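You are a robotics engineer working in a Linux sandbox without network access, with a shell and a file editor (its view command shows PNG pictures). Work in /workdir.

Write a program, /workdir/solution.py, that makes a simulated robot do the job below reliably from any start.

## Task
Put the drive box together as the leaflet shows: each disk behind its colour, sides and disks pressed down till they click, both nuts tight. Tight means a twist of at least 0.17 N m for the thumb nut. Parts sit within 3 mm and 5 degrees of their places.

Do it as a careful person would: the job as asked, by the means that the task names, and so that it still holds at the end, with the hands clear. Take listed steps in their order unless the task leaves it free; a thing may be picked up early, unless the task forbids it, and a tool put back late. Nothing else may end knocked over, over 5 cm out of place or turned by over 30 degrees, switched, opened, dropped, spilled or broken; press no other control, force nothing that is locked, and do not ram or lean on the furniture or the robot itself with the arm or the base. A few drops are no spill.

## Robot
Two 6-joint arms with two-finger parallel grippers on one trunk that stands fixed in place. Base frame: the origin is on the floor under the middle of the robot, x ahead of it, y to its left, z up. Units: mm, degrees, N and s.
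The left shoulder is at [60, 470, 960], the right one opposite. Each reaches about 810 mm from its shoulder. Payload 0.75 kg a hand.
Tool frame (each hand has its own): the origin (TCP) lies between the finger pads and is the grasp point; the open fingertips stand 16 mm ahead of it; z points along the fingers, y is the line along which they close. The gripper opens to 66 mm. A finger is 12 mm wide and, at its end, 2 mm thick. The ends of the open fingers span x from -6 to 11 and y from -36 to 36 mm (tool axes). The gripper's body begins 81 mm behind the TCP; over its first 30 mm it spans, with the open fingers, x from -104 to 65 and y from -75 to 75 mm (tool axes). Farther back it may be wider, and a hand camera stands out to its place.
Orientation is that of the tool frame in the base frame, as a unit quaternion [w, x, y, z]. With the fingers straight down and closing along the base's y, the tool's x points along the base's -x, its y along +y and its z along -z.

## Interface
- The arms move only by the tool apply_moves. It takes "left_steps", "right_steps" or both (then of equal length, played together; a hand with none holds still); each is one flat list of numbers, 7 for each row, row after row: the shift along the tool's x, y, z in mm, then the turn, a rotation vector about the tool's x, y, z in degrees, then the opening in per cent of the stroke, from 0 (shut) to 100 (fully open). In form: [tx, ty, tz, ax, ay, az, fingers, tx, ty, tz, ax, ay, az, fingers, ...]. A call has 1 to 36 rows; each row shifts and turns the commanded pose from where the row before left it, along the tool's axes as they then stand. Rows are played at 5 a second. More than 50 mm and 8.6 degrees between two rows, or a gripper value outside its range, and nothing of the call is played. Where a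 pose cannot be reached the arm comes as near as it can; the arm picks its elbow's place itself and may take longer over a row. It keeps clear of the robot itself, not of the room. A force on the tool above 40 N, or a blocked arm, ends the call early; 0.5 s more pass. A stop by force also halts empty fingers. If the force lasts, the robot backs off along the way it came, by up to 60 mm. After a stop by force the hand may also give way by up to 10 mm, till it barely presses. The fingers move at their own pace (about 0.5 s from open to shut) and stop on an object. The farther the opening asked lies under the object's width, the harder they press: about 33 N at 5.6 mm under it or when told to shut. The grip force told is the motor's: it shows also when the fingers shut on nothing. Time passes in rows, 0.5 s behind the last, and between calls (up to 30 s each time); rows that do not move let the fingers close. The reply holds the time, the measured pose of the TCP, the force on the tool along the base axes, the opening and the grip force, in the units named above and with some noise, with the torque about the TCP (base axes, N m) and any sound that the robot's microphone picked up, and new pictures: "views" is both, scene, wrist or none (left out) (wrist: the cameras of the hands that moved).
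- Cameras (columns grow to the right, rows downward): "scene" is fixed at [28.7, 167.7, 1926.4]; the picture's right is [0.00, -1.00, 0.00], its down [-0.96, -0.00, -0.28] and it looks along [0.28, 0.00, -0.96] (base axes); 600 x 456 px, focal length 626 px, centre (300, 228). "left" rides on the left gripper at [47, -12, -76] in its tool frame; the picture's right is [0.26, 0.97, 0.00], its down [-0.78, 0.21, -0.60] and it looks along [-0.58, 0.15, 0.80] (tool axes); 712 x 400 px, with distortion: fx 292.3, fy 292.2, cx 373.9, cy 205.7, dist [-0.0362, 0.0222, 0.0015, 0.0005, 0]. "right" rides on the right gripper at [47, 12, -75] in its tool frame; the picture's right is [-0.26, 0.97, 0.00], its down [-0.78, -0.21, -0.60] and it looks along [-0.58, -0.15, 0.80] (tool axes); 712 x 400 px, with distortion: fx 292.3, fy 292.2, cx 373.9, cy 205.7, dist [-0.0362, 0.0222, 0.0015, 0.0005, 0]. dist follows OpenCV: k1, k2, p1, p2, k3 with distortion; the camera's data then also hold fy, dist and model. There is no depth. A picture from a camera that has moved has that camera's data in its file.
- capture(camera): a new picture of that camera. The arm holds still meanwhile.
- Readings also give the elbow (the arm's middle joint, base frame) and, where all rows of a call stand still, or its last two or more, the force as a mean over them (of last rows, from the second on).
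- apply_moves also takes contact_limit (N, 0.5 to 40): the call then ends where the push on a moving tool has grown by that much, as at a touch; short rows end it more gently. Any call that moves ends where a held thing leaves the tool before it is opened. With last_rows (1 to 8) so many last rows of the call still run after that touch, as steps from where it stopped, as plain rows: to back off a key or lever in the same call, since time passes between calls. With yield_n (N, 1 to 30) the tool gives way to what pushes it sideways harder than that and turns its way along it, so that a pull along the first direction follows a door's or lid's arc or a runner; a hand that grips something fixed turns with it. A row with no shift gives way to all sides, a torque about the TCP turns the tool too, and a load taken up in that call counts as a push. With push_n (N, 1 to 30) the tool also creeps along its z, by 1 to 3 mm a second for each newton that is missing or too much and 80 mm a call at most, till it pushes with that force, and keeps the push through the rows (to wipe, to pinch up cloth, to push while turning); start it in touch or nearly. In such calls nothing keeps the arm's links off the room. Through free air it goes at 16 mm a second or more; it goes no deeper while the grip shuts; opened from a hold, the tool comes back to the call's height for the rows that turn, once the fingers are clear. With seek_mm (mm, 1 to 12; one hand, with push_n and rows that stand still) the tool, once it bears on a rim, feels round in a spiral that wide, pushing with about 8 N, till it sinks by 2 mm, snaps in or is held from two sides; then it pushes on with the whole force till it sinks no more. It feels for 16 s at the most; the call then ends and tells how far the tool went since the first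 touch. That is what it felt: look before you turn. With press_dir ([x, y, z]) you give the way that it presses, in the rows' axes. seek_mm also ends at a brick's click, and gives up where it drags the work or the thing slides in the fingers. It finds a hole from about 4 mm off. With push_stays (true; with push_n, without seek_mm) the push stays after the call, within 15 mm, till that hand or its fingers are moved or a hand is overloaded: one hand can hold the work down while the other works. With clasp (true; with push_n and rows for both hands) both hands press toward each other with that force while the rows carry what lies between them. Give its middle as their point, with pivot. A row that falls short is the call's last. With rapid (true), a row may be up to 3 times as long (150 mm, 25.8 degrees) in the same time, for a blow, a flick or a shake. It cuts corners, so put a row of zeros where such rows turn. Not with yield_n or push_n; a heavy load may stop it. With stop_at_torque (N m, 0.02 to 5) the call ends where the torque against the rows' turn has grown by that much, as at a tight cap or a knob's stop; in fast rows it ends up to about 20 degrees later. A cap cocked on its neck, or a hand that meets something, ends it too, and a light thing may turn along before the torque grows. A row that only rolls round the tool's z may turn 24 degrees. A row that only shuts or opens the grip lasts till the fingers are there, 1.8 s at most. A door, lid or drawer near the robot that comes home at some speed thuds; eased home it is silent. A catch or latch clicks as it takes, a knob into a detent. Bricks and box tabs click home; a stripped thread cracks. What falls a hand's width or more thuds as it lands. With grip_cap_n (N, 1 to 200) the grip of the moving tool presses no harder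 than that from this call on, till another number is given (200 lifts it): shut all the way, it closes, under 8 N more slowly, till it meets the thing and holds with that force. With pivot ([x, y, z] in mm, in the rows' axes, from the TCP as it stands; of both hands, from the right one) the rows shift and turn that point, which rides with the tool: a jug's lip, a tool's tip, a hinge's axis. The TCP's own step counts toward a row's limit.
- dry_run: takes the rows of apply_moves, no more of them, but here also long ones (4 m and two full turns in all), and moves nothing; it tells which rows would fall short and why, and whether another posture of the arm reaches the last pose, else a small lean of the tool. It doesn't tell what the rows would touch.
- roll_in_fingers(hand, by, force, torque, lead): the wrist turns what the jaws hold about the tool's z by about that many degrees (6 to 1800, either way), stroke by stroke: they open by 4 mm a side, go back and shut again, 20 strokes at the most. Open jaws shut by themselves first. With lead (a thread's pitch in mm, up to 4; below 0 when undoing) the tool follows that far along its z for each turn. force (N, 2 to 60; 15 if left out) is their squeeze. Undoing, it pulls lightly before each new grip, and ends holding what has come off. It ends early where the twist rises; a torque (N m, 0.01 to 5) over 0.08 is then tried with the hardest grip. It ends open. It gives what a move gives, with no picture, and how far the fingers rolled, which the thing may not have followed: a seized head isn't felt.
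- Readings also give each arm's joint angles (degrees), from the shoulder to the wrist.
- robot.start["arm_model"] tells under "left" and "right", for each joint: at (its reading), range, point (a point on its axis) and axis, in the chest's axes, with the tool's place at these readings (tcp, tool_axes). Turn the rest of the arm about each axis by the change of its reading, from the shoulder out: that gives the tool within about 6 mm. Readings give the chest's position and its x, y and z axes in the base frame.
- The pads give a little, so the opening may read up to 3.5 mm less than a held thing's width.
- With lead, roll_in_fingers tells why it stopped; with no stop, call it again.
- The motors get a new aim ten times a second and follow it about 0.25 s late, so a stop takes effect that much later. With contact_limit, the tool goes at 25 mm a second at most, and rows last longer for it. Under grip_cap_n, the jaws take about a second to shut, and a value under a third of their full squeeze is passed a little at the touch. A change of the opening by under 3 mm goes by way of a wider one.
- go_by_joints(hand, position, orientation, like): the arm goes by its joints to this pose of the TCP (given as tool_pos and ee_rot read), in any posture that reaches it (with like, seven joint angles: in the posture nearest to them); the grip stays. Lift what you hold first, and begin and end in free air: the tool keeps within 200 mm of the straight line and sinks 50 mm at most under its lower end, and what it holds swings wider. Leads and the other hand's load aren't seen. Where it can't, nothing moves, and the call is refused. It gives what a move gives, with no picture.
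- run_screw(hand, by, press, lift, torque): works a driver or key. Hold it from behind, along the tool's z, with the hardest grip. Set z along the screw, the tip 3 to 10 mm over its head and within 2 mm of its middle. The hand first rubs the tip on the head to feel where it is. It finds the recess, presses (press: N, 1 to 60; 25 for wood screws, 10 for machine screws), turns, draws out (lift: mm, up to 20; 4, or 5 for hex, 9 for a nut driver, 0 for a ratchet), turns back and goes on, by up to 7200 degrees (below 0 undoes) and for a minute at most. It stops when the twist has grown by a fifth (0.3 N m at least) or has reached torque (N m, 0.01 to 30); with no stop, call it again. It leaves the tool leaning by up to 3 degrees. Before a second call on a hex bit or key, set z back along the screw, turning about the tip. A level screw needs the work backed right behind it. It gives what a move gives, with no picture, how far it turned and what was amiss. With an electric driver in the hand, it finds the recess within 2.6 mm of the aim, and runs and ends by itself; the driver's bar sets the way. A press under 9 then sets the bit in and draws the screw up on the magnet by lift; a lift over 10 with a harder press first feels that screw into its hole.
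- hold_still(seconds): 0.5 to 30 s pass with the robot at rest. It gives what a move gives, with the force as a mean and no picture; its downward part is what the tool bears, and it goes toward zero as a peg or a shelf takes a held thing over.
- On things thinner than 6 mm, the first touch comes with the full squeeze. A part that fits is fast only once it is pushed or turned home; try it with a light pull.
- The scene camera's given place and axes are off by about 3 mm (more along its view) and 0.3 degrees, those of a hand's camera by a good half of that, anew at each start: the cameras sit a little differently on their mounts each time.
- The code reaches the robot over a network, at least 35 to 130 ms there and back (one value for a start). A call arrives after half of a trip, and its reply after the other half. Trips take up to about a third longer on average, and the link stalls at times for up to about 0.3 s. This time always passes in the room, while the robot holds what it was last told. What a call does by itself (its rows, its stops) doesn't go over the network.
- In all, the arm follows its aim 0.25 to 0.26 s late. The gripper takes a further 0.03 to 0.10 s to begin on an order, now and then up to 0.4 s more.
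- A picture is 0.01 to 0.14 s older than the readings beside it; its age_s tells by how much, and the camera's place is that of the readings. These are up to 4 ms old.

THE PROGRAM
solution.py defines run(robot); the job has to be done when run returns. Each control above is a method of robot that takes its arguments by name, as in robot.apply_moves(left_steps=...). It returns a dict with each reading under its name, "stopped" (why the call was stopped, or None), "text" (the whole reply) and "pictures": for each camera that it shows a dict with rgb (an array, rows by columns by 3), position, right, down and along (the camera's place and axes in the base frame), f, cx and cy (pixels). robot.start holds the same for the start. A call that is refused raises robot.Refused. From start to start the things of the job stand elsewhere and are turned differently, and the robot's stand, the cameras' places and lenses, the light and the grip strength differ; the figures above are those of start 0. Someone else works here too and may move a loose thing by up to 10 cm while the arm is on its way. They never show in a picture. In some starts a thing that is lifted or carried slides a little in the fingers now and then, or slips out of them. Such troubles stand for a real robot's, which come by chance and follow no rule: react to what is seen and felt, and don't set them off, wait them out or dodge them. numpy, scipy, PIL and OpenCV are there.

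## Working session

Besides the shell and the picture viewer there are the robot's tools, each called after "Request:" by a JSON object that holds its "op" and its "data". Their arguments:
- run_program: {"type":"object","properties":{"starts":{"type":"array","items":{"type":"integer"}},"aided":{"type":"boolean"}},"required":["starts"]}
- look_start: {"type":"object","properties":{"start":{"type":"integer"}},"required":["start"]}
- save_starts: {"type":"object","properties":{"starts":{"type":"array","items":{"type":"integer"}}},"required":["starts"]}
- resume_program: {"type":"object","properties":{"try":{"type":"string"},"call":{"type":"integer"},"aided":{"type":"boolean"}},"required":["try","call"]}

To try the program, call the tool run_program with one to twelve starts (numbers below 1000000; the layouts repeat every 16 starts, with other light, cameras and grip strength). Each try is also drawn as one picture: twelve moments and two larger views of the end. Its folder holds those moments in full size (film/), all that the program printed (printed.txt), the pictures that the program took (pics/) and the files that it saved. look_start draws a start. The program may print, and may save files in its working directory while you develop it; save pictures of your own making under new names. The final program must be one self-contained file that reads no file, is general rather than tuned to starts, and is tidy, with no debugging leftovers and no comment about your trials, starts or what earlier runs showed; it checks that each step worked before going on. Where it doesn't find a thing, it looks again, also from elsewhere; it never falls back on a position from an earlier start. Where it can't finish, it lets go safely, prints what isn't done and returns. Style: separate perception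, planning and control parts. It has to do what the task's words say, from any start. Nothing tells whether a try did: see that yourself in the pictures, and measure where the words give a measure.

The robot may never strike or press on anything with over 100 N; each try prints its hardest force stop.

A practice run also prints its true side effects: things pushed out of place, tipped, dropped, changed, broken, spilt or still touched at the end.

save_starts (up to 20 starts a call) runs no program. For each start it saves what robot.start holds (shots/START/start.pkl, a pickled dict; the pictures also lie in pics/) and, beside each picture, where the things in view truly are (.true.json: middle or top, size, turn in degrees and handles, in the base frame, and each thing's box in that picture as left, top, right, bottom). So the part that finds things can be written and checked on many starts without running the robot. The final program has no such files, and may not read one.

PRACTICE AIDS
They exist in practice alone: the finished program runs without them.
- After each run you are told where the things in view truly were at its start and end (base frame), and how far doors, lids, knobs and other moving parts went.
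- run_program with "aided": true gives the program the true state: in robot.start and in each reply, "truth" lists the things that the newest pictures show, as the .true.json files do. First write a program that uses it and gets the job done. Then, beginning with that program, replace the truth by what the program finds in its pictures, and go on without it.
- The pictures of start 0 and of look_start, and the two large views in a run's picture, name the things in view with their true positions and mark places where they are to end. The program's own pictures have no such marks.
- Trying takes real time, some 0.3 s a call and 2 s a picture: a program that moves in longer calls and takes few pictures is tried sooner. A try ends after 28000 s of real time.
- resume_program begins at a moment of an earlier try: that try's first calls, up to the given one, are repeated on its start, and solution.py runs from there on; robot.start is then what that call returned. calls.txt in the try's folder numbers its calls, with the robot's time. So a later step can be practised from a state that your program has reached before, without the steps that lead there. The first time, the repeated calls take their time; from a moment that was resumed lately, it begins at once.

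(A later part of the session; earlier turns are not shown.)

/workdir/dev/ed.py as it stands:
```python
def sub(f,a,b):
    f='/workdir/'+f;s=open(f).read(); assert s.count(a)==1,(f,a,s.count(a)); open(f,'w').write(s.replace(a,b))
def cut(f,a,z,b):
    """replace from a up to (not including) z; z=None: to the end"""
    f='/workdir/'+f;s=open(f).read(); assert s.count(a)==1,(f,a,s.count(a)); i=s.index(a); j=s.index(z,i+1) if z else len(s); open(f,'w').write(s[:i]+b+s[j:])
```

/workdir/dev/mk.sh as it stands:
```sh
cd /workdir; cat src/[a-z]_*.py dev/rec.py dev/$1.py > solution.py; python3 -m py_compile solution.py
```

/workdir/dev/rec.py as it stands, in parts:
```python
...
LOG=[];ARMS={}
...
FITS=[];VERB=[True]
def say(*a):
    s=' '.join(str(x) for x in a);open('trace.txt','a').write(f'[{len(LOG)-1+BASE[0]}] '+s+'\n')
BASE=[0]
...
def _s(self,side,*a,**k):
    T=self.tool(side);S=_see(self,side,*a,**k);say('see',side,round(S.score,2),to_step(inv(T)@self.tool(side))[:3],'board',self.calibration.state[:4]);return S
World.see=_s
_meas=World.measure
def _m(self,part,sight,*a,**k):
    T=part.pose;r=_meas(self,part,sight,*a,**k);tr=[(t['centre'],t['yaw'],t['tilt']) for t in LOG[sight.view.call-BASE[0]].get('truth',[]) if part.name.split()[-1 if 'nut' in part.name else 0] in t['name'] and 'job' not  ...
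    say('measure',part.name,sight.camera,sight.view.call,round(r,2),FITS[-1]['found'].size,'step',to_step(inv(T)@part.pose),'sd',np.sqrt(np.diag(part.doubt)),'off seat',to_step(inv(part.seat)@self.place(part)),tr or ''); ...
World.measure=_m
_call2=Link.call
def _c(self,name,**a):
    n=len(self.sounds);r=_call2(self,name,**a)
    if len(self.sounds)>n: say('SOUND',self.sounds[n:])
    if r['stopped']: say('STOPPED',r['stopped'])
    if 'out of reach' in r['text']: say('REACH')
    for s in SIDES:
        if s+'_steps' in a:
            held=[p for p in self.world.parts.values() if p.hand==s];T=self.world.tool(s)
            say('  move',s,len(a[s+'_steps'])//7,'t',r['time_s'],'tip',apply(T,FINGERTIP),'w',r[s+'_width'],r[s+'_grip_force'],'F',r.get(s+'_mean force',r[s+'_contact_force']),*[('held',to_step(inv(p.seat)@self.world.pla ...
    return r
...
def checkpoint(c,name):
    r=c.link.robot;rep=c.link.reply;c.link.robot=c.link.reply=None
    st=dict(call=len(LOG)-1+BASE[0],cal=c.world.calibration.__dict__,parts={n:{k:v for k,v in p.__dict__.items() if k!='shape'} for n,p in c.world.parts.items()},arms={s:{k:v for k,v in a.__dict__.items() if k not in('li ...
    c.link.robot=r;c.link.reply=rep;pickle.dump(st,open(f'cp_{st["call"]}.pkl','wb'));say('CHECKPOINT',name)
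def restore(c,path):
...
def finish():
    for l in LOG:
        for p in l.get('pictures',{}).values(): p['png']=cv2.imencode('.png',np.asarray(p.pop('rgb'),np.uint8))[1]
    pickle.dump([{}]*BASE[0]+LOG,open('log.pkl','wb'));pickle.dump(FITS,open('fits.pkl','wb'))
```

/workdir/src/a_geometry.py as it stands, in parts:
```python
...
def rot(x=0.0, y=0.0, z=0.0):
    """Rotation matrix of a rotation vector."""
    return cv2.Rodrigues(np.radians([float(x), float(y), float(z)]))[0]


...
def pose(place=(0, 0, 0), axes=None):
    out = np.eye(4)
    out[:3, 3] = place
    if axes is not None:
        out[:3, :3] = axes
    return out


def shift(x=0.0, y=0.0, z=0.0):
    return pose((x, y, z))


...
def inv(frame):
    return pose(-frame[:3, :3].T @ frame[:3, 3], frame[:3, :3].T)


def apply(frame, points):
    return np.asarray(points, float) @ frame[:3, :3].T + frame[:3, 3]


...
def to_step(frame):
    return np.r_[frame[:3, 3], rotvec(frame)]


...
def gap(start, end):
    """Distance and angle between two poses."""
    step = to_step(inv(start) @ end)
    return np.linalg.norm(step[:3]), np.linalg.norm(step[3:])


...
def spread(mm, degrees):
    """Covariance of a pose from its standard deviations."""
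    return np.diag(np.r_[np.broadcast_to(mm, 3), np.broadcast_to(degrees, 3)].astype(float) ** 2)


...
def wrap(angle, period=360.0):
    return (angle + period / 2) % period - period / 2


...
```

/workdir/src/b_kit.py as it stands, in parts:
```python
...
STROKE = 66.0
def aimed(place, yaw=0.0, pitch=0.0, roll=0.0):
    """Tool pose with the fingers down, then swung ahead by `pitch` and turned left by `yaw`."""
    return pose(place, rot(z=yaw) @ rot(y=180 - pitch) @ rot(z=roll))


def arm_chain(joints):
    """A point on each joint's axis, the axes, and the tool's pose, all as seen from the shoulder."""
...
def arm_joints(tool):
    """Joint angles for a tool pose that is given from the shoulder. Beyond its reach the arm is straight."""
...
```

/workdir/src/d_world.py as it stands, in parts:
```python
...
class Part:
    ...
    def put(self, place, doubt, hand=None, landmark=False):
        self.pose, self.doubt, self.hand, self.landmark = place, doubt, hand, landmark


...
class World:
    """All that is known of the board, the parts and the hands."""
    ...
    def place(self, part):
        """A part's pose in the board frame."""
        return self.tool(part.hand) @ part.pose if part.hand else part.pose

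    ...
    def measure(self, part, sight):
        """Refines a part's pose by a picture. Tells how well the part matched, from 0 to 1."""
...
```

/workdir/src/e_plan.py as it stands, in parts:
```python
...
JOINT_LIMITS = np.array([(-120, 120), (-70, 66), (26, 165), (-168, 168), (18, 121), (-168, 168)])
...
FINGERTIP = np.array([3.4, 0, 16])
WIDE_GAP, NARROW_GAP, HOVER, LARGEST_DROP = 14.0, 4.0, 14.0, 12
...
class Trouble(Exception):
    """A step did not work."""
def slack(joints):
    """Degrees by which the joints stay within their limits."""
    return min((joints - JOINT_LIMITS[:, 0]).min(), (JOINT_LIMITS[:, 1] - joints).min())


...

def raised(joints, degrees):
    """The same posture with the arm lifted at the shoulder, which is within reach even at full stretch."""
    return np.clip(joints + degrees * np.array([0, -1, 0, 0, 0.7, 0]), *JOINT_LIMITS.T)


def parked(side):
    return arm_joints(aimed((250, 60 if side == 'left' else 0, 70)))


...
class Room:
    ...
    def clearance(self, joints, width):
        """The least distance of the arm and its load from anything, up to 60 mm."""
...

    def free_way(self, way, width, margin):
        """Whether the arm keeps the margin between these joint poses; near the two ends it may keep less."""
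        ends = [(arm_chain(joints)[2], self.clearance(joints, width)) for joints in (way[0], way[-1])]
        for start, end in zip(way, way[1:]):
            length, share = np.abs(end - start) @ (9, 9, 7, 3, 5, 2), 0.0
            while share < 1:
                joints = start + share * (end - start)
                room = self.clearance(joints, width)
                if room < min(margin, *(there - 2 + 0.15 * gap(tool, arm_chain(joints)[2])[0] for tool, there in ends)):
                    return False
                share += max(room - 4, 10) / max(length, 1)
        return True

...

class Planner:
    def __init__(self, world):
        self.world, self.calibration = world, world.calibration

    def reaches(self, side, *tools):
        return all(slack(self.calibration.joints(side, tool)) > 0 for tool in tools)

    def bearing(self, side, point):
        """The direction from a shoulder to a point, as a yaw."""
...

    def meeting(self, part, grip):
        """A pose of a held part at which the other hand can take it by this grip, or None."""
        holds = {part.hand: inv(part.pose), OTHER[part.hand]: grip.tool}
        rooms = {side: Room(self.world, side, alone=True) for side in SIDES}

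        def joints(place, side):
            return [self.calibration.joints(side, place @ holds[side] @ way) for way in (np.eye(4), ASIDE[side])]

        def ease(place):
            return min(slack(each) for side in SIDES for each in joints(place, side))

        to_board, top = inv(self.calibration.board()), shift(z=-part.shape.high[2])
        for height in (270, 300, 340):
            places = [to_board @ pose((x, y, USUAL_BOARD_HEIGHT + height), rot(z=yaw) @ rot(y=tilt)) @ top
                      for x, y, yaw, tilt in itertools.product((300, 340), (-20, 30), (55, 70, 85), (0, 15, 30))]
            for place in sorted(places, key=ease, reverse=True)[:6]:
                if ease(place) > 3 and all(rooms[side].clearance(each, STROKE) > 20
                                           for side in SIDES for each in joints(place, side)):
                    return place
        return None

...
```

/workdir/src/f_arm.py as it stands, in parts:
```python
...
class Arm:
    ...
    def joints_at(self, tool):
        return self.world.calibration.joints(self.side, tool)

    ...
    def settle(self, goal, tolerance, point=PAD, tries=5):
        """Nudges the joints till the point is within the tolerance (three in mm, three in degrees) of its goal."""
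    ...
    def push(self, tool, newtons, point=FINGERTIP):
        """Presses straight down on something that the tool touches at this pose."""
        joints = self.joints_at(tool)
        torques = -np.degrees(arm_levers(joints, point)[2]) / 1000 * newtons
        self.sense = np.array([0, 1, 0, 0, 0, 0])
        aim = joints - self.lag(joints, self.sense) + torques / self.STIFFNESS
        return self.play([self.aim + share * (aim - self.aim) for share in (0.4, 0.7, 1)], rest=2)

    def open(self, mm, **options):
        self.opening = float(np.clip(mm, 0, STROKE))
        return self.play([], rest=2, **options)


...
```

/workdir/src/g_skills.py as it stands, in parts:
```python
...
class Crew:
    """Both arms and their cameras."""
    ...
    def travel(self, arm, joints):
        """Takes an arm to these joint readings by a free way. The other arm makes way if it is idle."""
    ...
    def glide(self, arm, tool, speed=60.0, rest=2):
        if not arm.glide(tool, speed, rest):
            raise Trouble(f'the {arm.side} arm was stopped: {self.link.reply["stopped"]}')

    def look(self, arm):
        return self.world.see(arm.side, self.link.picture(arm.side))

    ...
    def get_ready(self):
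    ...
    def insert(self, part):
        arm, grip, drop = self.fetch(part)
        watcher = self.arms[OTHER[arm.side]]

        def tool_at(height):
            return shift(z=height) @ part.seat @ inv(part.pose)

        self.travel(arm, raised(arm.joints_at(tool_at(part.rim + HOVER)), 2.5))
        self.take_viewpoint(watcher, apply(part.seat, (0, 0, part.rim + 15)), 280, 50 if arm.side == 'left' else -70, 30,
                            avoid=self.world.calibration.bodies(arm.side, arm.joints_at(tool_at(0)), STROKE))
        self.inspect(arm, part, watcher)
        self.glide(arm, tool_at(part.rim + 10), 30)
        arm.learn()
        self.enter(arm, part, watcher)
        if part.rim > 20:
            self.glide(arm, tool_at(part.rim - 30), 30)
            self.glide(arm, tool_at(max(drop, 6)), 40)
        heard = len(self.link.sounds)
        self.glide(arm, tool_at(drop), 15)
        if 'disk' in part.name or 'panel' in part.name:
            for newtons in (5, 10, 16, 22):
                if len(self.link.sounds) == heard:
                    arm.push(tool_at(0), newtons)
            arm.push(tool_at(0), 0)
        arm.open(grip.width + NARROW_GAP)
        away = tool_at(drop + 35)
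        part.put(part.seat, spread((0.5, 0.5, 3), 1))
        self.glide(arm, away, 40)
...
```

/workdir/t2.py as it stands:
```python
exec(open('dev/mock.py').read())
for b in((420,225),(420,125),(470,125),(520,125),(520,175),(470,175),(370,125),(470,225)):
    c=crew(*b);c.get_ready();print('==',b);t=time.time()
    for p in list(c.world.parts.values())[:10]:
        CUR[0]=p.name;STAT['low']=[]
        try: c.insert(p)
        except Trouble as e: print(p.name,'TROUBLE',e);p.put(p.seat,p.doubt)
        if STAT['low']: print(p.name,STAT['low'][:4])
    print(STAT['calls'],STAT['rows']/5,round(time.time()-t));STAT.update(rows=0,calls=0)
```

```bash
cd /workdir && python3 - <<'E'
exec(open('dev/ed.py').read())
cut('src/e_plan.py','    def free_way','class Planner','''    def free_leg(self, start, end, width, needed):
        """Whether the arm keeps the clearance that the function `needed` asks for between two joint poses."""
        length, share = max(sweep(start, end), 1), 0.0
        while share < 1:
            joints = start + share * (end - start)
            room = self.clearance(joints, width)
            if room < needed(joints):
                return False
            share += max(room - 4, 10) / length
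        return True

    def route(self, start, goal, width):
        """Joint poses that lead to the goal without touching anything, where need be over the top; or None."""
        ends = [(arm_chain(joints)[2], self.clearance(joints, width)) for joints in (start, goal)]
        for margin in (18.0, 9.0):
            def needed(joints, margin=margin):
                return min(margin, *(there - 2 + 0.15 * gap(tool, arm_chain(joints)[2])[0] for tool, there in ends))

            if self.free_leg(start, goal, width, needed):
                return [goal]
            ups, downs = ([end] + [top for top in ways_up(end) if self.free_leg(end, top, width, needed)]
                          for end in (start, goal))
            ways = [[up, down] for up in ups for down in downs] + [[ups[-1], parked(self.side), downs[-1]]]
            for way in sorted(ways, key=lambda way: sum(map(sweep, [start, *way], [*way, goal]))):
                if all(self.free_leg(*leg, width, needed) for leg in zip(way, way[1:])):
                    return [stop for stop in way if stop is not start and stop is not goal] + [goal]
        return None


''')
cut('src/e_plan.py','def raised','def parked','''def sweep(start, end):
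    """A bound on how far any point of the hand moves between two joint poses."""
    return np.abs(end - start) @ (9, 9, 7, 3, 5, 2)


def raised(joints, mm):
    """The posture with the tool higher by so much; where that is out of reach, the tool also swings ahead."""
    tool, across = shift(z=mm) @ arm_chain(joints)[2], rot(z=joints[0])[:, 1]
    for swing in range(60):
        higher = arm_joints(pose(tool[:3, 3], rot(*-swing * across) @ tool[:3, :3]))
        if slack(higher) > 0 and np.abs(higher - joints).max() < 90:
            return higher
    return joints


def ways_up(joints):
    by_shoulder = [np.clip(joints + np.array([0, -1, 0, 0, 0.7, 0]) * degrees, *JOINT_LIMITS.T) for degrees in (12, 25)]
    return [raised(joints, mm) for mm in (40, 80, 120, 170)] + by_shoulder


''')
sub('src/g_skills.py','raised(arm.joints_at(tool_at(part.rim + HOVER)), 2.5)','raised(arm.joints_at(tool_at(part.rim + HOVER)), 22)')
E
python3 t2.py 2>&1 | cut -c1-250
```

```text
== (420, 225)
211 349.6 40
== (420, 125)
yellow disk [('left', np.float64(2.0), []), ('left', np.float64(2.0), [])]
233 374.8 58
== (470, 125)
248 395.2 54
== (520, 125)
294 516.8 49
== (520, 175)
yellow disk [('left', np.float64(-0.8), []), ('left', np.float64(-0.8), []), ('left', np.float64(0.4), ['insert:181'])]
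255 426.4 43
== (470, 175)
230 372.2 44
== (370, 125)
232 374.8 60
== (470, 225)
red disk [('left', np.float64(-0.8), []), ('left', np.float64(-0.8), [])]
215 361.0 46
```

```bash
cd /workdir && python3 - <<'E'
exec(open('dev/ed.py').read())
cut('src/g_skills.py',"        if 'disk' in part.name or 'panel' in part.name:",None,'''        clicks = 'disk' in part.name or 'panel' in part.name
        if clicks and not drop:
            self.push_home(arm, tool_at(0), heard)
        arm.open(grip.width + NARROW_GAP)
        away = tool_at(drop + 35)
        part.put(part.seat, spread((0.5, 0.5, 3), 1))
        self.glide(arm, away, 40)
        if clicks and len(self.link.sounds) == heard:
            self.press(arm, part, heard)
        arm.open(STROKE)
        for each in (arm, watcher):
            self.world.measure(part, self.look(each))
        part.landmark = True

    def push_home(self, arm, tool, heard):
        for newtons in (5, 10, 16, 22, 27):
            if len(self.link.sounds) == heard:
                arm.push(tool, newtons)
        arm.push(tool, 0)

    def press(self, arm, part, heard):
        """Presses a part down with the shut fingertips."""
        tool = self.planner.pressing(arm.side, part)
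        arm.opening = 0
        self.travel(arm, arm.joints_at(shift(z=30) @ tool))
        self.glide(arm, shift(z=11) @ tool, 30)
        arm.settle(shift(z=11) @ tool, (1, 1, 2, 2, 2, 2))
        self.push_home(arm, tool, heard)
        self.glide(arm, shift(z=40) @ tool)
''')
sub('src/e_plan.py','''    def meeting(''','''    def pressing(self, side, part):
        """The tool's pose when its shut fingertips rest on top of a seated part."""
        top = (part.shape.low[0] + part.shape.high[0]) / 2, 15 * ('panel' in part.name), part.shape.high[2]
        for pitch in range(0, 45, 5):
            tool = part.seat @ aimed(top, 0, pitch) @ pose(-FINGERTIP)
            if self.reaches(side, tool, shift(z=40) @ tool):
                return tool
        raise Trouble(f'the {part.name} is out of reach')

    def meeting(''')
sub('dev/rec.py',"""'sd',np.sqrt(np.diag(part.doubt)),'off seat',to_step(inv(part.seat)@self.place(part)),tr or '')""","""'off',to_step(inv(part.seat)@self.place(part)).round(1).tolist(),*[('true-est',(np.array(t[0])-apply(BT(sight)@self.place(part),(part.shape.low*(1,1,0)+part.shape.high)/2)).round(1).tolist(),t[2]) for t in tr])""")
sub('dev/rec.py',"_meas=World.measure","""_BT=[np.eye(4)]
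def BT(sight):
    for t in LOG[sight.view.call-BASE[0]].get('truth',[]):
        if t['name']=='drive box base': _BT[0]=pose((*t['centre'][:2],752),rot(z=wrap(t['yaw']+90,180)))
    return _BT[0]
_meas=World.measure""")
sub('dev/rec.py',"'step',to_step(inv(T)@part.pose),","'step',to_step(inv(T)@part.pose).round(1).tolist(),")
sub('dev/rec.py',"'tip',apply(T,FINGERTIP),'w',r[s+'_width'],r[s+'_grip_force'],'F',r.get(s+'_mean force',r[s+'_contact_force']),*[('held',to_step(inv(p.seat)@self.world.place(p)).round(1).tolist()) for p in held])","*([to_step(inv(p.seat)@self.world.place(p)).round(1).tolist() for p in held] or ['tip',apply(T,FINGERTIP).round(1).tolist()]),'w',r[s+'_width'],'F',np.round(r[s+'_contact_force']).astype(int).tolist())")
sub('dev/rec.py',"s=' '.join(str(x) for x in a);","s=' '.join(str(x) for x in a).replace(', ',' ');")
sub('dev/rec.py',"say('  move',s,len(a[s+'_steps'])//7,'t',r['time_s'],","say(' mv',s[0],")
sub('dev/rec.py',"say('see',side,round(S.score,2),to_step(inv(T)@self.tool(side))[:3],'board',self.calibration.state[:4])","say('see',side,round(S.score,2),to_step(inv(T)@self.tool(side))[:3].round(1).tolist())")
sub('dev/rec.py',"say('CHECKPOINT',name)","say('CHECKPOINT',name,LOG[-1]['time_s'],c.world.calibration.state[:4])")
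E
cat > dev/e7.py <<'E'

def run(robot):
    LOG.append(dict(robot.start));c=Crew(robot);W=c.world
    try:
        c.get_ready();checkpoint(c,'ready')
        for part in list(W.parts.values())[:10]:
            c.insert(part);checkpoint(c,part.name+' in')
    except Trouble as e: print(e)
    except Exception: traceback.print_exc()
    finally: finish()
E
sh dev/mk.sh e7
```

```text
(no output)
```

Request:
{"op": "run_program", "data": {"starts": [0,3,5,8,6], "aided": true}}

```text
start 0: the program ran to its end; ended at 55 s after 23 calls; force stops 0; side effects: none; picture: runs/010_start0/film.png
truly, at the start (base frame, mm): backplane board middle [300.0, 225.0, 764.0], turned -90.0 degrees; fan cassette middle [380.0, -61.0, 802.0], turned -90.0 degrees; dust filter middle [380.0, -1.0, 802.0], turned -90.0 degrees; controller card middle [380.0, 53.0, 802.0], turned -90.0 degrees; drive box lid middle [415.0, 505.0, 762.0], turned 0.0 degrees; front side panel middle [415.0, 427.0, 807.0], turned 0.0 degrees; rear side panel middle [415.0, 378.0, 807.0], turned 0.0 degrees; red disk drive middle [500.0, -19.0, 805.0], turned -90.0 degrees; yellow disk drive middle [500.0, 65.0, 805.0], turned -90.0 degrees; green disk drive middle [500.0, -61.0, 805.0], turned -90.0 degrees; blue disk drive middle [500.0, 23.0, 805.0], turned -90.0 degrees; thumb nut middle [310.0, 68.0, 760.0], turned -86.0 degrees; thumb nut middle [290.0, -20.0, 760.0], turned -90.0 degrees; drive box base middle [420.0, 225.0, 821.0], turned -90.0 degrees; blue job board middle [405.0, 225.0, 762.0], turned -90.0 degrees
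truly, at the end (base frame, mm): backplane board middle [300.0, 225.0, 764.0], turned -90.0 degrees; fan cassette middle [380.0, -61.0, 802.0], turned -90.0 degrees; dust filter middle [380.0, -1.0, 802.0], turned -90.0 degrees; controller card middle [380.0, 53.0, 802.0], turned -90.0 degrees; drive box lid middle [415.0, 505.0, 762.0], turned 0.0 degrees; front side panel middle [415.0, 427.0, 807.0], turned 0.0 degrees; rear side panel middle [415.0, 378.0, 807.0], turned 0.0 degrees; red disk drive middle [500.0, -19.0, 805.0], turned -90.0 degrees; yellow disk drive middle [500.0, 65.0, 805.0], turned -90.0 degrees; green disk drive middle [500.0, -61.0, 805.0], turned -90.0 degrees; blue disk drive middle [500.0, 23.0, 805.0], turned -90.0 degrees; thumb nut middle [310.0, 68.0, 760.0], turned -86.0 degrees; thumb nut middle [290.0, -20.0, 760.0], turned -90.0 degrees; drive box base middle [420.0, 225.0, 821.0], turned -90.0 degrees; blue job board middle [405.0, 225.0, 762.0], turned -90.0 degrees; drive box leaflet middle [706.0, 116.0, 873.0], turned -85.0 degrees
Traceback (most recent call last):
  File "solution.py", line 1540, in run
    c.get_ready();checkpoint(c,'ready')
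                  ~~~~~~~~~~^^^^^^^^^^^
  File "solution.py", line 1527, in checkpoint
    c.link.robot=r;c.link.reply=rep;pickle.dump(st,open(f'cp_{st["call"]}.pkl','wb'));say('CHECKPOINT',name,LOG[-1]['time_s'],c.world.calibration.state[:4])
                                                                                                            ~~~~~~~^^^^^^^^^^
KeyError: 'time_s'

start 3: the program ran to its end; ended at 58 s after 23 calls; force stops 0; side effects: none; picture: runs/010_start3/film.png
truly, at the start (base frame, mm): backplane board middle [350.0, 125.0, 764.0], turned -90.0 degrees; fan cassette middle [430.0, -161.0, 802.0], turned -90.0 degrees; dust filter middle [430.0, -101.0, 802.0], turned -90.0 degrees; controller card middle [430.0, -47.0, 802.0], turned -90.0 degrees; drive box lid middle [444.0, 458.0, 762.0], turned 30.0 degrees; front side panel middle [465.0, 327.0, 807.0], turned 0.0 degrees; rear side panel middle [465.0, 278.0, 807.0], turned 0.0 degrees; red disk drive middle [550.0, -119.0, 805.0], turned -90.0 degrees; yellow disk drive middle [550.0, -35.0, 805.0], turned -90.0 degrees; green disk drive middle [550.0, -161.0, 805.0], turned -90.0 degrees; blue disk drive middle [550.0, -77.0, 805.0], turned -90.0 degrees; thumb nut middle [340.0, -50.0, 760.0], turned -90.0 degrees; thumb nut middle [340.0, -120.0, 760.0], turned -90.0 degrees; drive box base middle [470.0, 125.0, 821.0], turned -90.0 degrees; blue job board middle [455.0, 125.0, 762.0], turned -90.0 degrees
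truly, at the end (base frame, mm): backplane board middle [350.0, 125.0, 764.0], turned -90.0 degrees; fan cassette middle [430.0, -161.0, 802.0], turned -90.0 degrees; dust filter middle [430.0, -101.0, 802.0], turned -90.0 degrees; controller card middle [430.0, -47.0, 802.0], turned -90.0 degrees; drive box lid middle [444.0, 458.0, 762.0], turned 30.0 degrees; front side panel middle [465.0, 327.0, 807.0], turned 0.0 degrees; rear side panel middle [465.0, 278.0, 807.0], turned 0.0 degrees; red disk drive middle [550.0, -119.0, 805.0], turned -90.0 degrees; yellow disk drive middle [550.0, -35.0, 805.0], turned -90.0 degrees; green disk drive middle [550.0, -161.0, 805.0], turned -90.0 degrees; blue disk drive middle [550.0, -77.0, 805.0], turned -90.0 degrees; thumb nut middle [340.0, -50.0, 760.0], turned -90.0 degrees; thumb nut middle [340.0, -120.0, 760.0], turned -90.0 degrees; drive box base middle [470.0, 125.0, 821.0], turned -90.0 degrees; blue job board middle [455.0, 125.0, 762.0], turned -90.0 degrees; drive box leaflet middle [743.0, 146.0, 873.0], turned -92.0 degrees
Traceback (most recent call last):
  File "solution.py", line 1540, in run
    c.get_ready();checkpoint(c,'ready')
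                  ~~~~~~~~~~^^^^^^^^^^^
  File "solution.py", line 1527, in checkpoint
    c.link.robot=r;c.link.reply=rep;pickle.dump(st,open(f'cp_{st["call"]}.pkl','wb'));say('CHECKPOINT',name,LOG[-1]['time_s'],c.world.calibration.state[:4])
                                                                                                            ~~~~~~~^^^^^^^^^^
KeyError: 'time_s'

start 5: the program ran to its end; ended at 56 s after 23 calls; force stops 0; side effects: none; picture: runs/010_start5/film.png
truly, at the start (base frame, mm): backplane board middle [400.0, 125.0, 764.0], turned -90.0 degrees; fan cassette middle [480.0, -161.0, 802.0], turned -90.0 degrees; dust filter middle [480.0, -101.0, 802.0], turned -90.0 degrees; controller card middle [480.0, -47.0, 802.0], turned -90.0 degrees; drive box lid middle [536.0, 484.0, 761.0], turned 57.0 degrees; front side panel middle [515.0, 327.0, 807.0], turned 0.0 degrees; rear side panel middle [515.0, 278.0, 807.0], turned 0.0 degrees; red disk drive middle [600.0, -119.0, 805.0], turned -90.0 degrees; yellow disk drive middle [600.0, -35.0, 805.0], turned -90.0 degrees; green disk drive middle [600.0, -161.0, 805.0], turned -90.0 degrees; blue disk drive middle [600.0, -77.0, 805.0], turned -90.0 degrees; thumb nut middle [390.0, -50.0, 760.0], turned -90.0 degrees; thumb nut middle [406.0, -117.0, 760.0], turned -175.0 degrees; drive box base middle [520.0, 125.0, 821.0], turned -90.0 degrees; blue job board middle [505.0, 125.0, 762.0], turned -90.0 degrees; drive box leaflet middle [821.0, 108.0, 873.0], turned -86.0 degrees
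truly, at the end (base frame, mm): backplane board middle [400.0, 125.0, 764.0], turned -90.0 degrees; fan cassette middle [480.0, -161.0, 802.0], turned -90.0 degrees; dust filter middle [480.0, -101.0, 802.0], turned -90.0 degrees; controller card middle [480.0, -47.0, 802.0], turned -90.0 degrees; drive box lid middle [536.0, 484.0, 761.0], turned 57.0 degrees; front side panel middle [515.0, 327.0, 807.0], turned 0.0 degrees; rear side panel middle [515.0, 278.0, 807.0], turned 0.0 degrees; red disk drive middle [600.0, -119.0, 805.0], turned -90.0 degrees; yellow disk drive middle [600.0, -35.0, 805.0], turned -90.0 degrees; green disk drive middle [600.0, -161.0, 805.0], turned -90.0 degrees; blue disk drive middle [600.0, -77.0, 805.0], turned -90.0 degrees; thumb nut middle [390.0, -50.0, 760.0], turned -90.0 degrees; thumb nut middle [406.0, -117.0, 760.0], turned -175.0 degrees; drive box base middle [520.0, 125.0, 821.0], turned -90.0 degrees; blue job board middle [505.0, 125.0, 762.0], turned -90.0 degrees; drive box leaflet middle [821.0, 108.0, 873.0], turned -86.0 degrees
Traceback (most recent call last):
  File "solution.py", line 1540, in run
    c.get_ready();checkpoint(c,'ready')
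                  ~~~~~~~~~~^^^^^^^^^^^
  File "solution.py", line 1527, in checkpoint
    c.link.robot=r;c.link.reply=rep;pickle.dump(st,open(f'cp_{st["call"]}.pkl','wb'));say('CHECKPOINT',name,LOG[-1]['time_s'],c.world.calibration.state[:4])
                                                                                                            ~~~~~~~^^^^^^^^^^
KeyError: 'time_s'

start 8: the program ran to its end; ended at 55 s after 23 calls; force stops 0; side effects: none; picture: runs/010_start8/film.png
truly, at the start (base frame, mm): backplane board middle [400.0, 175.0, 764.0], turned -90.0 degrees; fan cassette middle [480.0, -111.0, 802.0], turned -90.0 degrees; dust filter middle [480.0, -51.0, 802.0], turned -90.0 degrees; controller card middle [480.0, 3.0, 802.0], turned -90.0 degrees; drive box lid middle [522.0, 543.0, 760.0], turned -75.0 degrees; front side panel middle [515.0, 377.0, 807.0], turned 0.0 degrees; rear side panel middle [515.0, 328.0, 807.0], turned 0.0 degrees; red disk drive middle [600.0, -69.0, 805.0], turned -90.0 degrees; yellow disk drive middle [600.0, 15.0, 805.0], turned -90.0 degrees; green disk drive middle [600.0, -111.0, 805.0], turned -90.0 degrees; blue disk drive middle [600.0, -27.0, 805.0], turned -90.0 degrees; thumb nut middle [390.0, 0.0, 760.0], turned -90.0 degrees; thumb nut middle [383.0, -84.0, 760.0], turned 16.0 degrees; drive box base middle [520.0, 175.0, 821.0], turned -90.0 degrees; blue job board middle [505.0, 175.0, 762.0], turned -90.0 degrees
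truly, at the end (base frame, mm): backplane board middle [400.0, 175.0, 764.0], turned -90.0 degrees; fan cassette middle [480.0, -111.0, 802.0], turned -90.0 degrees; dust filter middle [480.0, -51.0, 802.0], turned -90.0 degrees; controller card middle [480.0, 3.0, 802.0], turned -90.0 degrees; drive box lid middle [522.0, 543.0, 760.0], turned -75.0 degrees; front side panel middle [515.0, 377.0, 807.0], turned 0.0 degrees; rear side panel middle [515.0, 328.0, 807.0], turned 0.0 degrees; red disk drive middle [600.0, -69.0, 805.0], turned -90.0 degrees; yellow disk drive middle [600.0, 15.0, 805.0], turned -90.0 degrees; green disk drive middle [600.0, -111.0, 805.0], turned -90.0 degrees; blue disk drive middle [600.0, -27.0, 805.0], turned -90.0 degrees; thumb nut middle [390.0, 0.0, 760.0], turned -90.0 degrees; thumb nut middle [383.0, -84.0, 760.0], turned 16.0 degrees; drive box base middle [520.0, 175.0, 821.0], turned -90.0 degrees; blue job board middle [505.0, 175.0, 762.0], turned -90.0 degrees; drive box leaflet middle [814.0, 156.0, 873.0], turned -82.0 degrees
Traceback (most recent call last):
  File "solution.py", line 1540, in run
    c.get_ready();checkpoint(c,'ready')
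                  ~~~~~~~~~~^^^^^^^^^^^
  File "solution.py", line 1527, in checkpoint
    c.link.robot=r;c.link.reply=rep;pickle.dump(st,open(f'cp_{st["call"]}.pkl','wb'));say('CHECKPOINT',name,LOG[-1]['time_s'],c.world.calibration.state[:4])
                                                                                                            ~~~~~~~^^^^^^^^^^
KeyError: 'time_s'

start 6: the program ran to its end; ended at 58 s after 23 calls; force stops 0; side effects: none; picture: runs/010_start6/film.png
truly, at the start (base frame, mm): backplane board middle [300.0, 125.0, 764.0], turned -90.0 degrees; fan cassette middle [380.0, -161.0, 802.0], turned -90.0 degrees; dust filter middle [380.0, -101.0, 802.0], turned -90.0 degrees; controller card middle [380.0, -47.0, 802.0], turned -90.0 degrees; drive box lid middle [419.0, 505.0, 759.0], turned -56.0 degrees; front side panel middle [415.0, 327.0, 807.0], turned 0.0 degrees; rear side panel middle [415.0, 278.0, 807.0], turned 0.0 degrees; red disk drive middle [500.0, -119.0, 805.0], turned -90.0 degrees; yellow disk drive middle [500.0, -35.0, 805.0], turned -90.0 degrees; green disk drive middle [500.0, -161.0, 805.0], turned -90.0 degrees; blue disk drive middle [500.0, -77.0, 805.0], turned -90.0 degrees; thumb nut middle [310.0, -65.0, 760.0], turned -179.0 degrees; thumb nut middle [312.0, -109.0, 760.0], turned -88.0 degrees; drive box base middle [420.0, 125.0, 821.0], turned -90.0 degrees; blue job board middle [405.0, 125.0, 762.0], turned -90.0 degrees; drive box leaflet middle [711.0, 28.0, 873.0], turned -84.0 degrees
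truly, at the end (base frame, mm): backplane board middle [300.0, 125.0, 764.0], turned -90.0 degrees; fan cassette middle [380.0, -161.0, 802.0], turned -90.0 degrees; dust filter middle [380.0, -101.0, 802.0], turned -90.0 degrees; controller card middle [380.0, -47.0, 802.0], turned -90.0 degrees; drive box lid middle [419.0, 505.0, 759.0], turned -56.0 degrees; front side panel middle [415.0, 327.0, 807.0], turned 0.0 degrees; rear side panel middle [415.0, 278.0, 807.0], turned 0.0 degrees; red disk drive middle [500.0, -119.0, 805.0], turned -90.0 degrees; yellow disk drive middle [500.0, -35.0, 805.0], turned -90.0 degrees; green disk drive middle [500.0, -161.0, 805.0], turned -90.0 degrees; blue disk drive middle [500.0, -77.0, 805.0], turned -90.0 degrees; thumb nut middle [310.0, -65.0, 760.0], turned -179.0 degrees; thumb nut middle [312.0, -109.0, 760.0], turned -88.0 degrees; drive box base middle [420.0, 125.0, 821.0], turned -90.0 degrees; blue job board middle [405.0, 125.0, 762.0], turned -90.0 degrees; drive box leaflet middle [711.0, 28.0, 873.0], turned -84.0 degrees
Traceback (most recent call last):
  File "solution.py", line 1540, in run
    c.get_ready();checkpoint(c,'ready')
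                  ~~~~~~~~~~^^^^^^^^^^^
  File "solution.py", line 1527, in checkpoint
    c.link.robot=r;c.link.reply=rep;pickle.dump(st,open(f'cp_{st["call"]}.pkl','wb'));say('CHECKPOINT',name,LOG[-1]['time_s'],c.world.calibration.state[:4])
                                                                                                            ~~~~~~~^^^^^^^^^^
KeyError: 'time_s'
```

```bash
cd /workdir && python3 - <<'E'
exec(open('dev/ed.py').read())
sub('dev/rec.py',"LOG[-1]['time_s']","max(l.get('time_s',0) for l in LOG)")
s=open('dev/rec.py').read()
i=s.index("def _m(self");j=s.index("World.measure=_m")
s=s[:i]+'''def _m(self,part,sight,*a,**k):
    T=part.pose;r=_meas(self,part,sight,*a,**k)
    try:
        est=apply(BT(sight)@self.place(part),(part.shape.low*(1,1,0)+part.shape.high)/2)
        tr=sorted([(np.round(t['centre']-est,1).tolist(),t['tilt']) for t in LOG[sight.view.call-BASE[0]].get('truth',[]) if part.name.split()[-1 if 'nut' in part.name else 0] in t['name'] and 'job' not in t['name']],key=lambda t:np.linalg.norm(t[0]))
        say('measure',part.name,sight.camera[0],sight.view.call,round(r,2),FITS[-1]['found'].size,'step',to_step(inv(T)@part.pose).round(1).tolist(),'off',to_step(inv(part.seat)@self.place(part)).round(1).tolist(),*tr[:1])
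    except Exception as e: say('dbg',repr(e))
    return r
'''+s[j:]
open('dev/rec.py','w').write(s)
E
sh dev/mk.sh e7
```

```text
(no output)
```

Request:
{"op": "run_program", "data": {"starts": [0,3,5,8], "aided": true}}

```text
start 0: the program ran to its end; ended at 645 s after 346 calls; force stops 0; side effects: none; picture: runs/011_start0/film.png
truly, at the start (base frame, mm): backplane board middle [300.0, 225.0, 764.0], turned -90.0 degrees; fan cassette middle [380.0, -61.0, 802.0], turned -90.0 degrees; dust filter middle [380.0, -1.0, 802.0], turned -90.0 degrees; controller card middle [380.0, 53.0, 802.0], turned -90.0 degrees; drive box lid middle [415.0, 505.0, 762.0], turned 0.0 degrees; front side panel middle [415.0, 427.0, 807.0], turned 0.0 degrees; rear side panel middle [415.0, 378.0, 807.0], turned 0.0 degrees; red disk drive middle [500.0, -19.0, 805.0], turned -90.0 degrees; yellow disk drive middle [500.0, 65.0, 805.0], turned -90.0 degrees; green disk drive middle [500.0, -61.0, 805.0], turned -90.0 degrees; blue disk drive middle [500.0, 23.0, 805.0], turned -90.0 degrees; thumb nut middle [310.0, 68.0, 760.0], turned -86.0 degrees; thumb nut middle [290.0, -20.0, 760.0], turned -90.0 degrees; drive box base middle [420.0, 225.0, 821.0], turned -90.0 degrees; blue job board middle [405.0, 225.0, 762.0], turned -90.0 degrees
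truly, at the end (base frame, mm): backplane board middle [421.0, 233.0, 770.0], turned -90.0 degrees; fan cassette middle [421.0, 148.0, 824.0], turned -90.0 degrees; dust filter middle [421.0, 302.0, 824.0], turned -90.0 degrees; controller card middle [421.0, 172.0, 824.0], turned -90.0 degrees; drive box lid middle [415.0, 505.0, 762.0], turned 0.0 degrees; front side panel middle [385.0, 225.0, 821.0], turned -90.0 degrees; rear side panel middle [455.0, 225.0, 821.0], turned -90.0 degrees; red disk drive middle [420.0, 279.0, 822.0], turned -90.0 degrees; yellow disk drive middle [420.0, 253.0, 822.0], turned -90.0 degrees; green disk drive middle [420.0, 227.0, 822.0], turned -90.0 degrees; blue disk drive middle [420.0, 201.0, 822.0], turned -90.0 degrees; thumb nut middle [310.0, 68.0, 760.0], turned -86.0 degrees; thumb nut middle [290.0, -20.0, 760.0], turned -90.0 degrees; drive box base middle [420.0, 225.0, 821.0], turned -90.0 degrees; blue job board middle [405.0, 225.0, 762.0], turned -90.0 degrees; drive box leaflet middle [706.0, 116.0, 873.0], turned -85.0 degrees

start 3: the program ran to its end; ended at 735 s after 400 calls; force stops 0; side effects: none; picture: runs/011_start3/film.png
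truly, at the start (base frame, mm): backplane board middle [350.0, 125.0, 764.0], turned -90.0 degrees; fan cassette middle [430.0, -161.0, 802.0], turned -90.0 degrees; dust filter middle [430.0, -101.0, 802.0], turned -90.0 degrees; controller card middle [430.0, -47.0, 802.0], turned -90.0 degrees; drive box lid middle [444.0, 458.0, 762.0], turned 30.0 degrees; front side panel middle [465.0, 327.0, 807.0], turned 0.0 degrees; rear side panel middle [465.0, 278.0, 807.0], turned 0.0 degrees; red disk drive middle [550.0, -119.0, 805.0], turned -90.0 degrees; yellow disk drive middle [550.0, -35.0, 805.0], turned -90.0 degrees; green disk drive middle [550.0, -161.0, 805.0], turned -90.0 degrees; blue disk drive middle [550.0, -77.0, 805.0], turned -90.0 degrees; thumb nut middle [340.0, -50.0, 760.0], turned -90.0 degrees; thumb nut middle [340.0, -120.0, 760.0], turned -90.0 degrees; drive box base middle [470.0, 125.0, 821.0], turned -90.0 degrees; blue job board middle [455.0, 125.0, 762.0], turned -90.0 degrees
truly, at the end (base frame, mm): backplane board middle [469.0, 133.0, 770.0], turned -90.0 degrees; fan cassette middle [470.0, 48.0, 824.0], turned -90.0 degrees; dust filter middle [469.0, 203.0, 824.0], turned -90.0 degrees; controller card middle [469.0, 72.0, 824.0], turned -90.0 degrees; drive box lid middle [444.0, 458.0, 762.0], turned 30.0 degrees; front side panel middle [434.0, 125.0, 821.0], turned -90.0 degrees; rear side panel middle [505.0, 125.0, 821.0], turned -90.0 degrees; red disk drive middle [469.0, 179.0, 822.0], turned -90.0 degrees; yellow disk drive middle [469.0, 153.0, 822.0], turned -90.0 degrees; green disk drive middle [469.0, 127.0, 822.0], turned -90.0 degrees; blue disk drive middle [470.0, 101.0, 822.0], turned -90.0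 degrees; thumb nut middle [340.0, -50.0, 760.0], turned -90.0 degrees; thumb nut middle [340.0, -120.0, 760.0], turned -90.0 degrees; drive box base middle [469.0, 125.0, 821.0], turned -90.0 degrees; blue job board middle [455.0, 125.0, 762.0], turned -90.0 degrees; drive box leaflet middle [743.0, 146.0, 873.0], turned -92.0 degrees

start 5: the program ran to its end; ended at 631 s after 352 calls; force stops 0; side effects: store card is still touched; picture: runs/011_start5/film.png
truly, at the start (base frame, mm): backplane board middle [400.0, 125.0, 764.0], turned -90.0 degrees; fan cassette middle [480.0, -161.0, 802.0], turned -90.0 degrees; dust filter middle [480.0, -101.0, 802.0], turned -90.0 degrees; controller card middle [480.0, -47.0, 802.0], turned -90.0 degrees; drive box lid middle [536.0, 484.0, 761.0], turned 57.0 degrees; front side panel middle [515.0, 327.0, 807.0], turned 0.0 degrees; rear side panel middle [515.0, 278.0, 807.0], turned 0.0 degrees; red disk drive middle [600.0, -119.0, 805.0], turned -90.0 degrees; yellow disk drive middle [600.0, -35.0, 805.0], turned -90.0 degrees; green disk drive middle [600.0, -161.0, 805.0], turned -90.0 degrees; blue disk drive middle [600.0, -77.0, 805.0], turned -90.0 degrees; thumb nut middle [390.0, -50.0, 760.0], turned -90.0 degrees; thumb nut middle [406.0, -117.0, 760.0], turned -175.0 degrees; drive box base middle [520.0, 125.0, 821.0], turned -90.0 degrees; blue job board middle [505.0, 125.0, 762.0], turned -90.0 degrees; drive box leaflet middle [821.0, 108.0, 873.0], turned -86.0 degrees
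truly, at the end (base frame, mm): backplane board middle [520.0, 133.0, 770.0], turned -90.0 degrees; fan cassette middle [480.0, -161.0, 802.0], turned -90.0 degrees; dust filter middle [480.0, -101.0, 802.0], turned -90.0 degrees; controller card middle [334.0, 2.0, 980.0], turned -6.0 degrees; drive box lid middle [536.0, 484.0, 761.0], turned 57.0 degrees; front side panel middle [485.0, 125.0, 821.0], turned -90.0 degrees; rear side panel middle [555.0, 125.0, 821.0], turned -90.0 degrees; red disk drive middle [520.0, 179.0, 822.0], turned -90.0 degrees; yellow disk drive middle [520.0, 153.0, 822.0], turned -90.0 degrees; green disk drive middle [520.0, 127.0, 822.0], turned -90.0 degrees; blue disk drive middle [520.0, 101.0, 822.0], turned -90.0 degrees; thumb nut middle [390.0, -50.0, 760.0], turned -90.0 degrees; thumb nut middle [406.0, -117.0, 760.0], turned -175.0 degrees; drive box base middle [520.0, 125.0, 821.0], turned -90.0 degrees; blue job board middle [505.0, 125.0, 762.0], turned -90.0 degrees
the left hand does not see the controller

start 8: the program ran to its end; ended at 763 s after 403 calls; force stops 0; side effects: none; picture: runs/011_start8/film.png
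truly, at the start (base frame, mm): backplane board middle [400.0, 175.0, 764.0], turned -90.0 degrees; fan cassette middle [480.0, -111.0, 802.0], turned -90.0 degrees; dust filter middle [480.0, -51.0, 802.0], turned -90.0 degrees; controller card middle [480.0, 3.0, 802.0], turned -90.0 degrees; drive box lid middle [522.0, 543.0, 760.0], turned -75.0 degrees; front side panel middle [515.0, 377.0, 807.0], turned 0.0 degrees; rear side panel middle [515.0, 328.0, 807.0], turned 0.0 degrees; red disk drive middle [600.0, -69.0, 805.0], turned -90.0 degrees; yellow disk drive middle [600.0, 15.0, 805.0], turned -90.0 degrees; green disk drive middle [600.0, -111.0, 805.0], turned -90.0 degrees; blue disk drive middle [600.0, -27.0, 805.0], turned -90.0 degrees; thumb nut middle [390.0, 0.0, 760.0], turned -90.0 degrees; thumb nut middle [383.0, -84.0, 760.0], turned 16.0 degrees; drive box base middle [520.0, 175.0, 821.0], turned -90.0 degrees; blue job board middle [505.0, 175.0, 762.0], turned -90.0 degrees
truly, at the end (base frame, mm): fan cassette middle [520.0, 99.0, 824.0], turned -90.0 degrees; dust filter middle [520.0, 252.0, 824.0], turned -90.0 degrees; controller card middle [520.0, 123.0, 824.0], turned -90.0 degrees; drive box lid middle [522.0, 543.0, 760.0], turned -75.0 degrees; front side panel middle [485.0, 175.0, 821.0], turned -90.0 degrees; rear side panel middle [555.0, 175.0, 821.0], turned -90.0 degrees; red disk drive middle [520.0, 229.0, 822.0], turned -90.0 degrees; yellow disk drive middle [520.0, 203.0, 822.0], turned -90.0 degrees; green disk drive middle [520.0, 177.0, 822.0], turned -90.0 degrees; blue disk drive middle [520.0, 151.0, 822.0], turned -90.0 degrees; drive box base middle [520.0, 175.0, 821.0], turned -90.0 degrees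; blue job board middle [505.0, 175.0, 762.0], turned -90.0 degrees; drive box leaflet middle [814.0, 156.0, 873.0], turned -82.0 degrees
```

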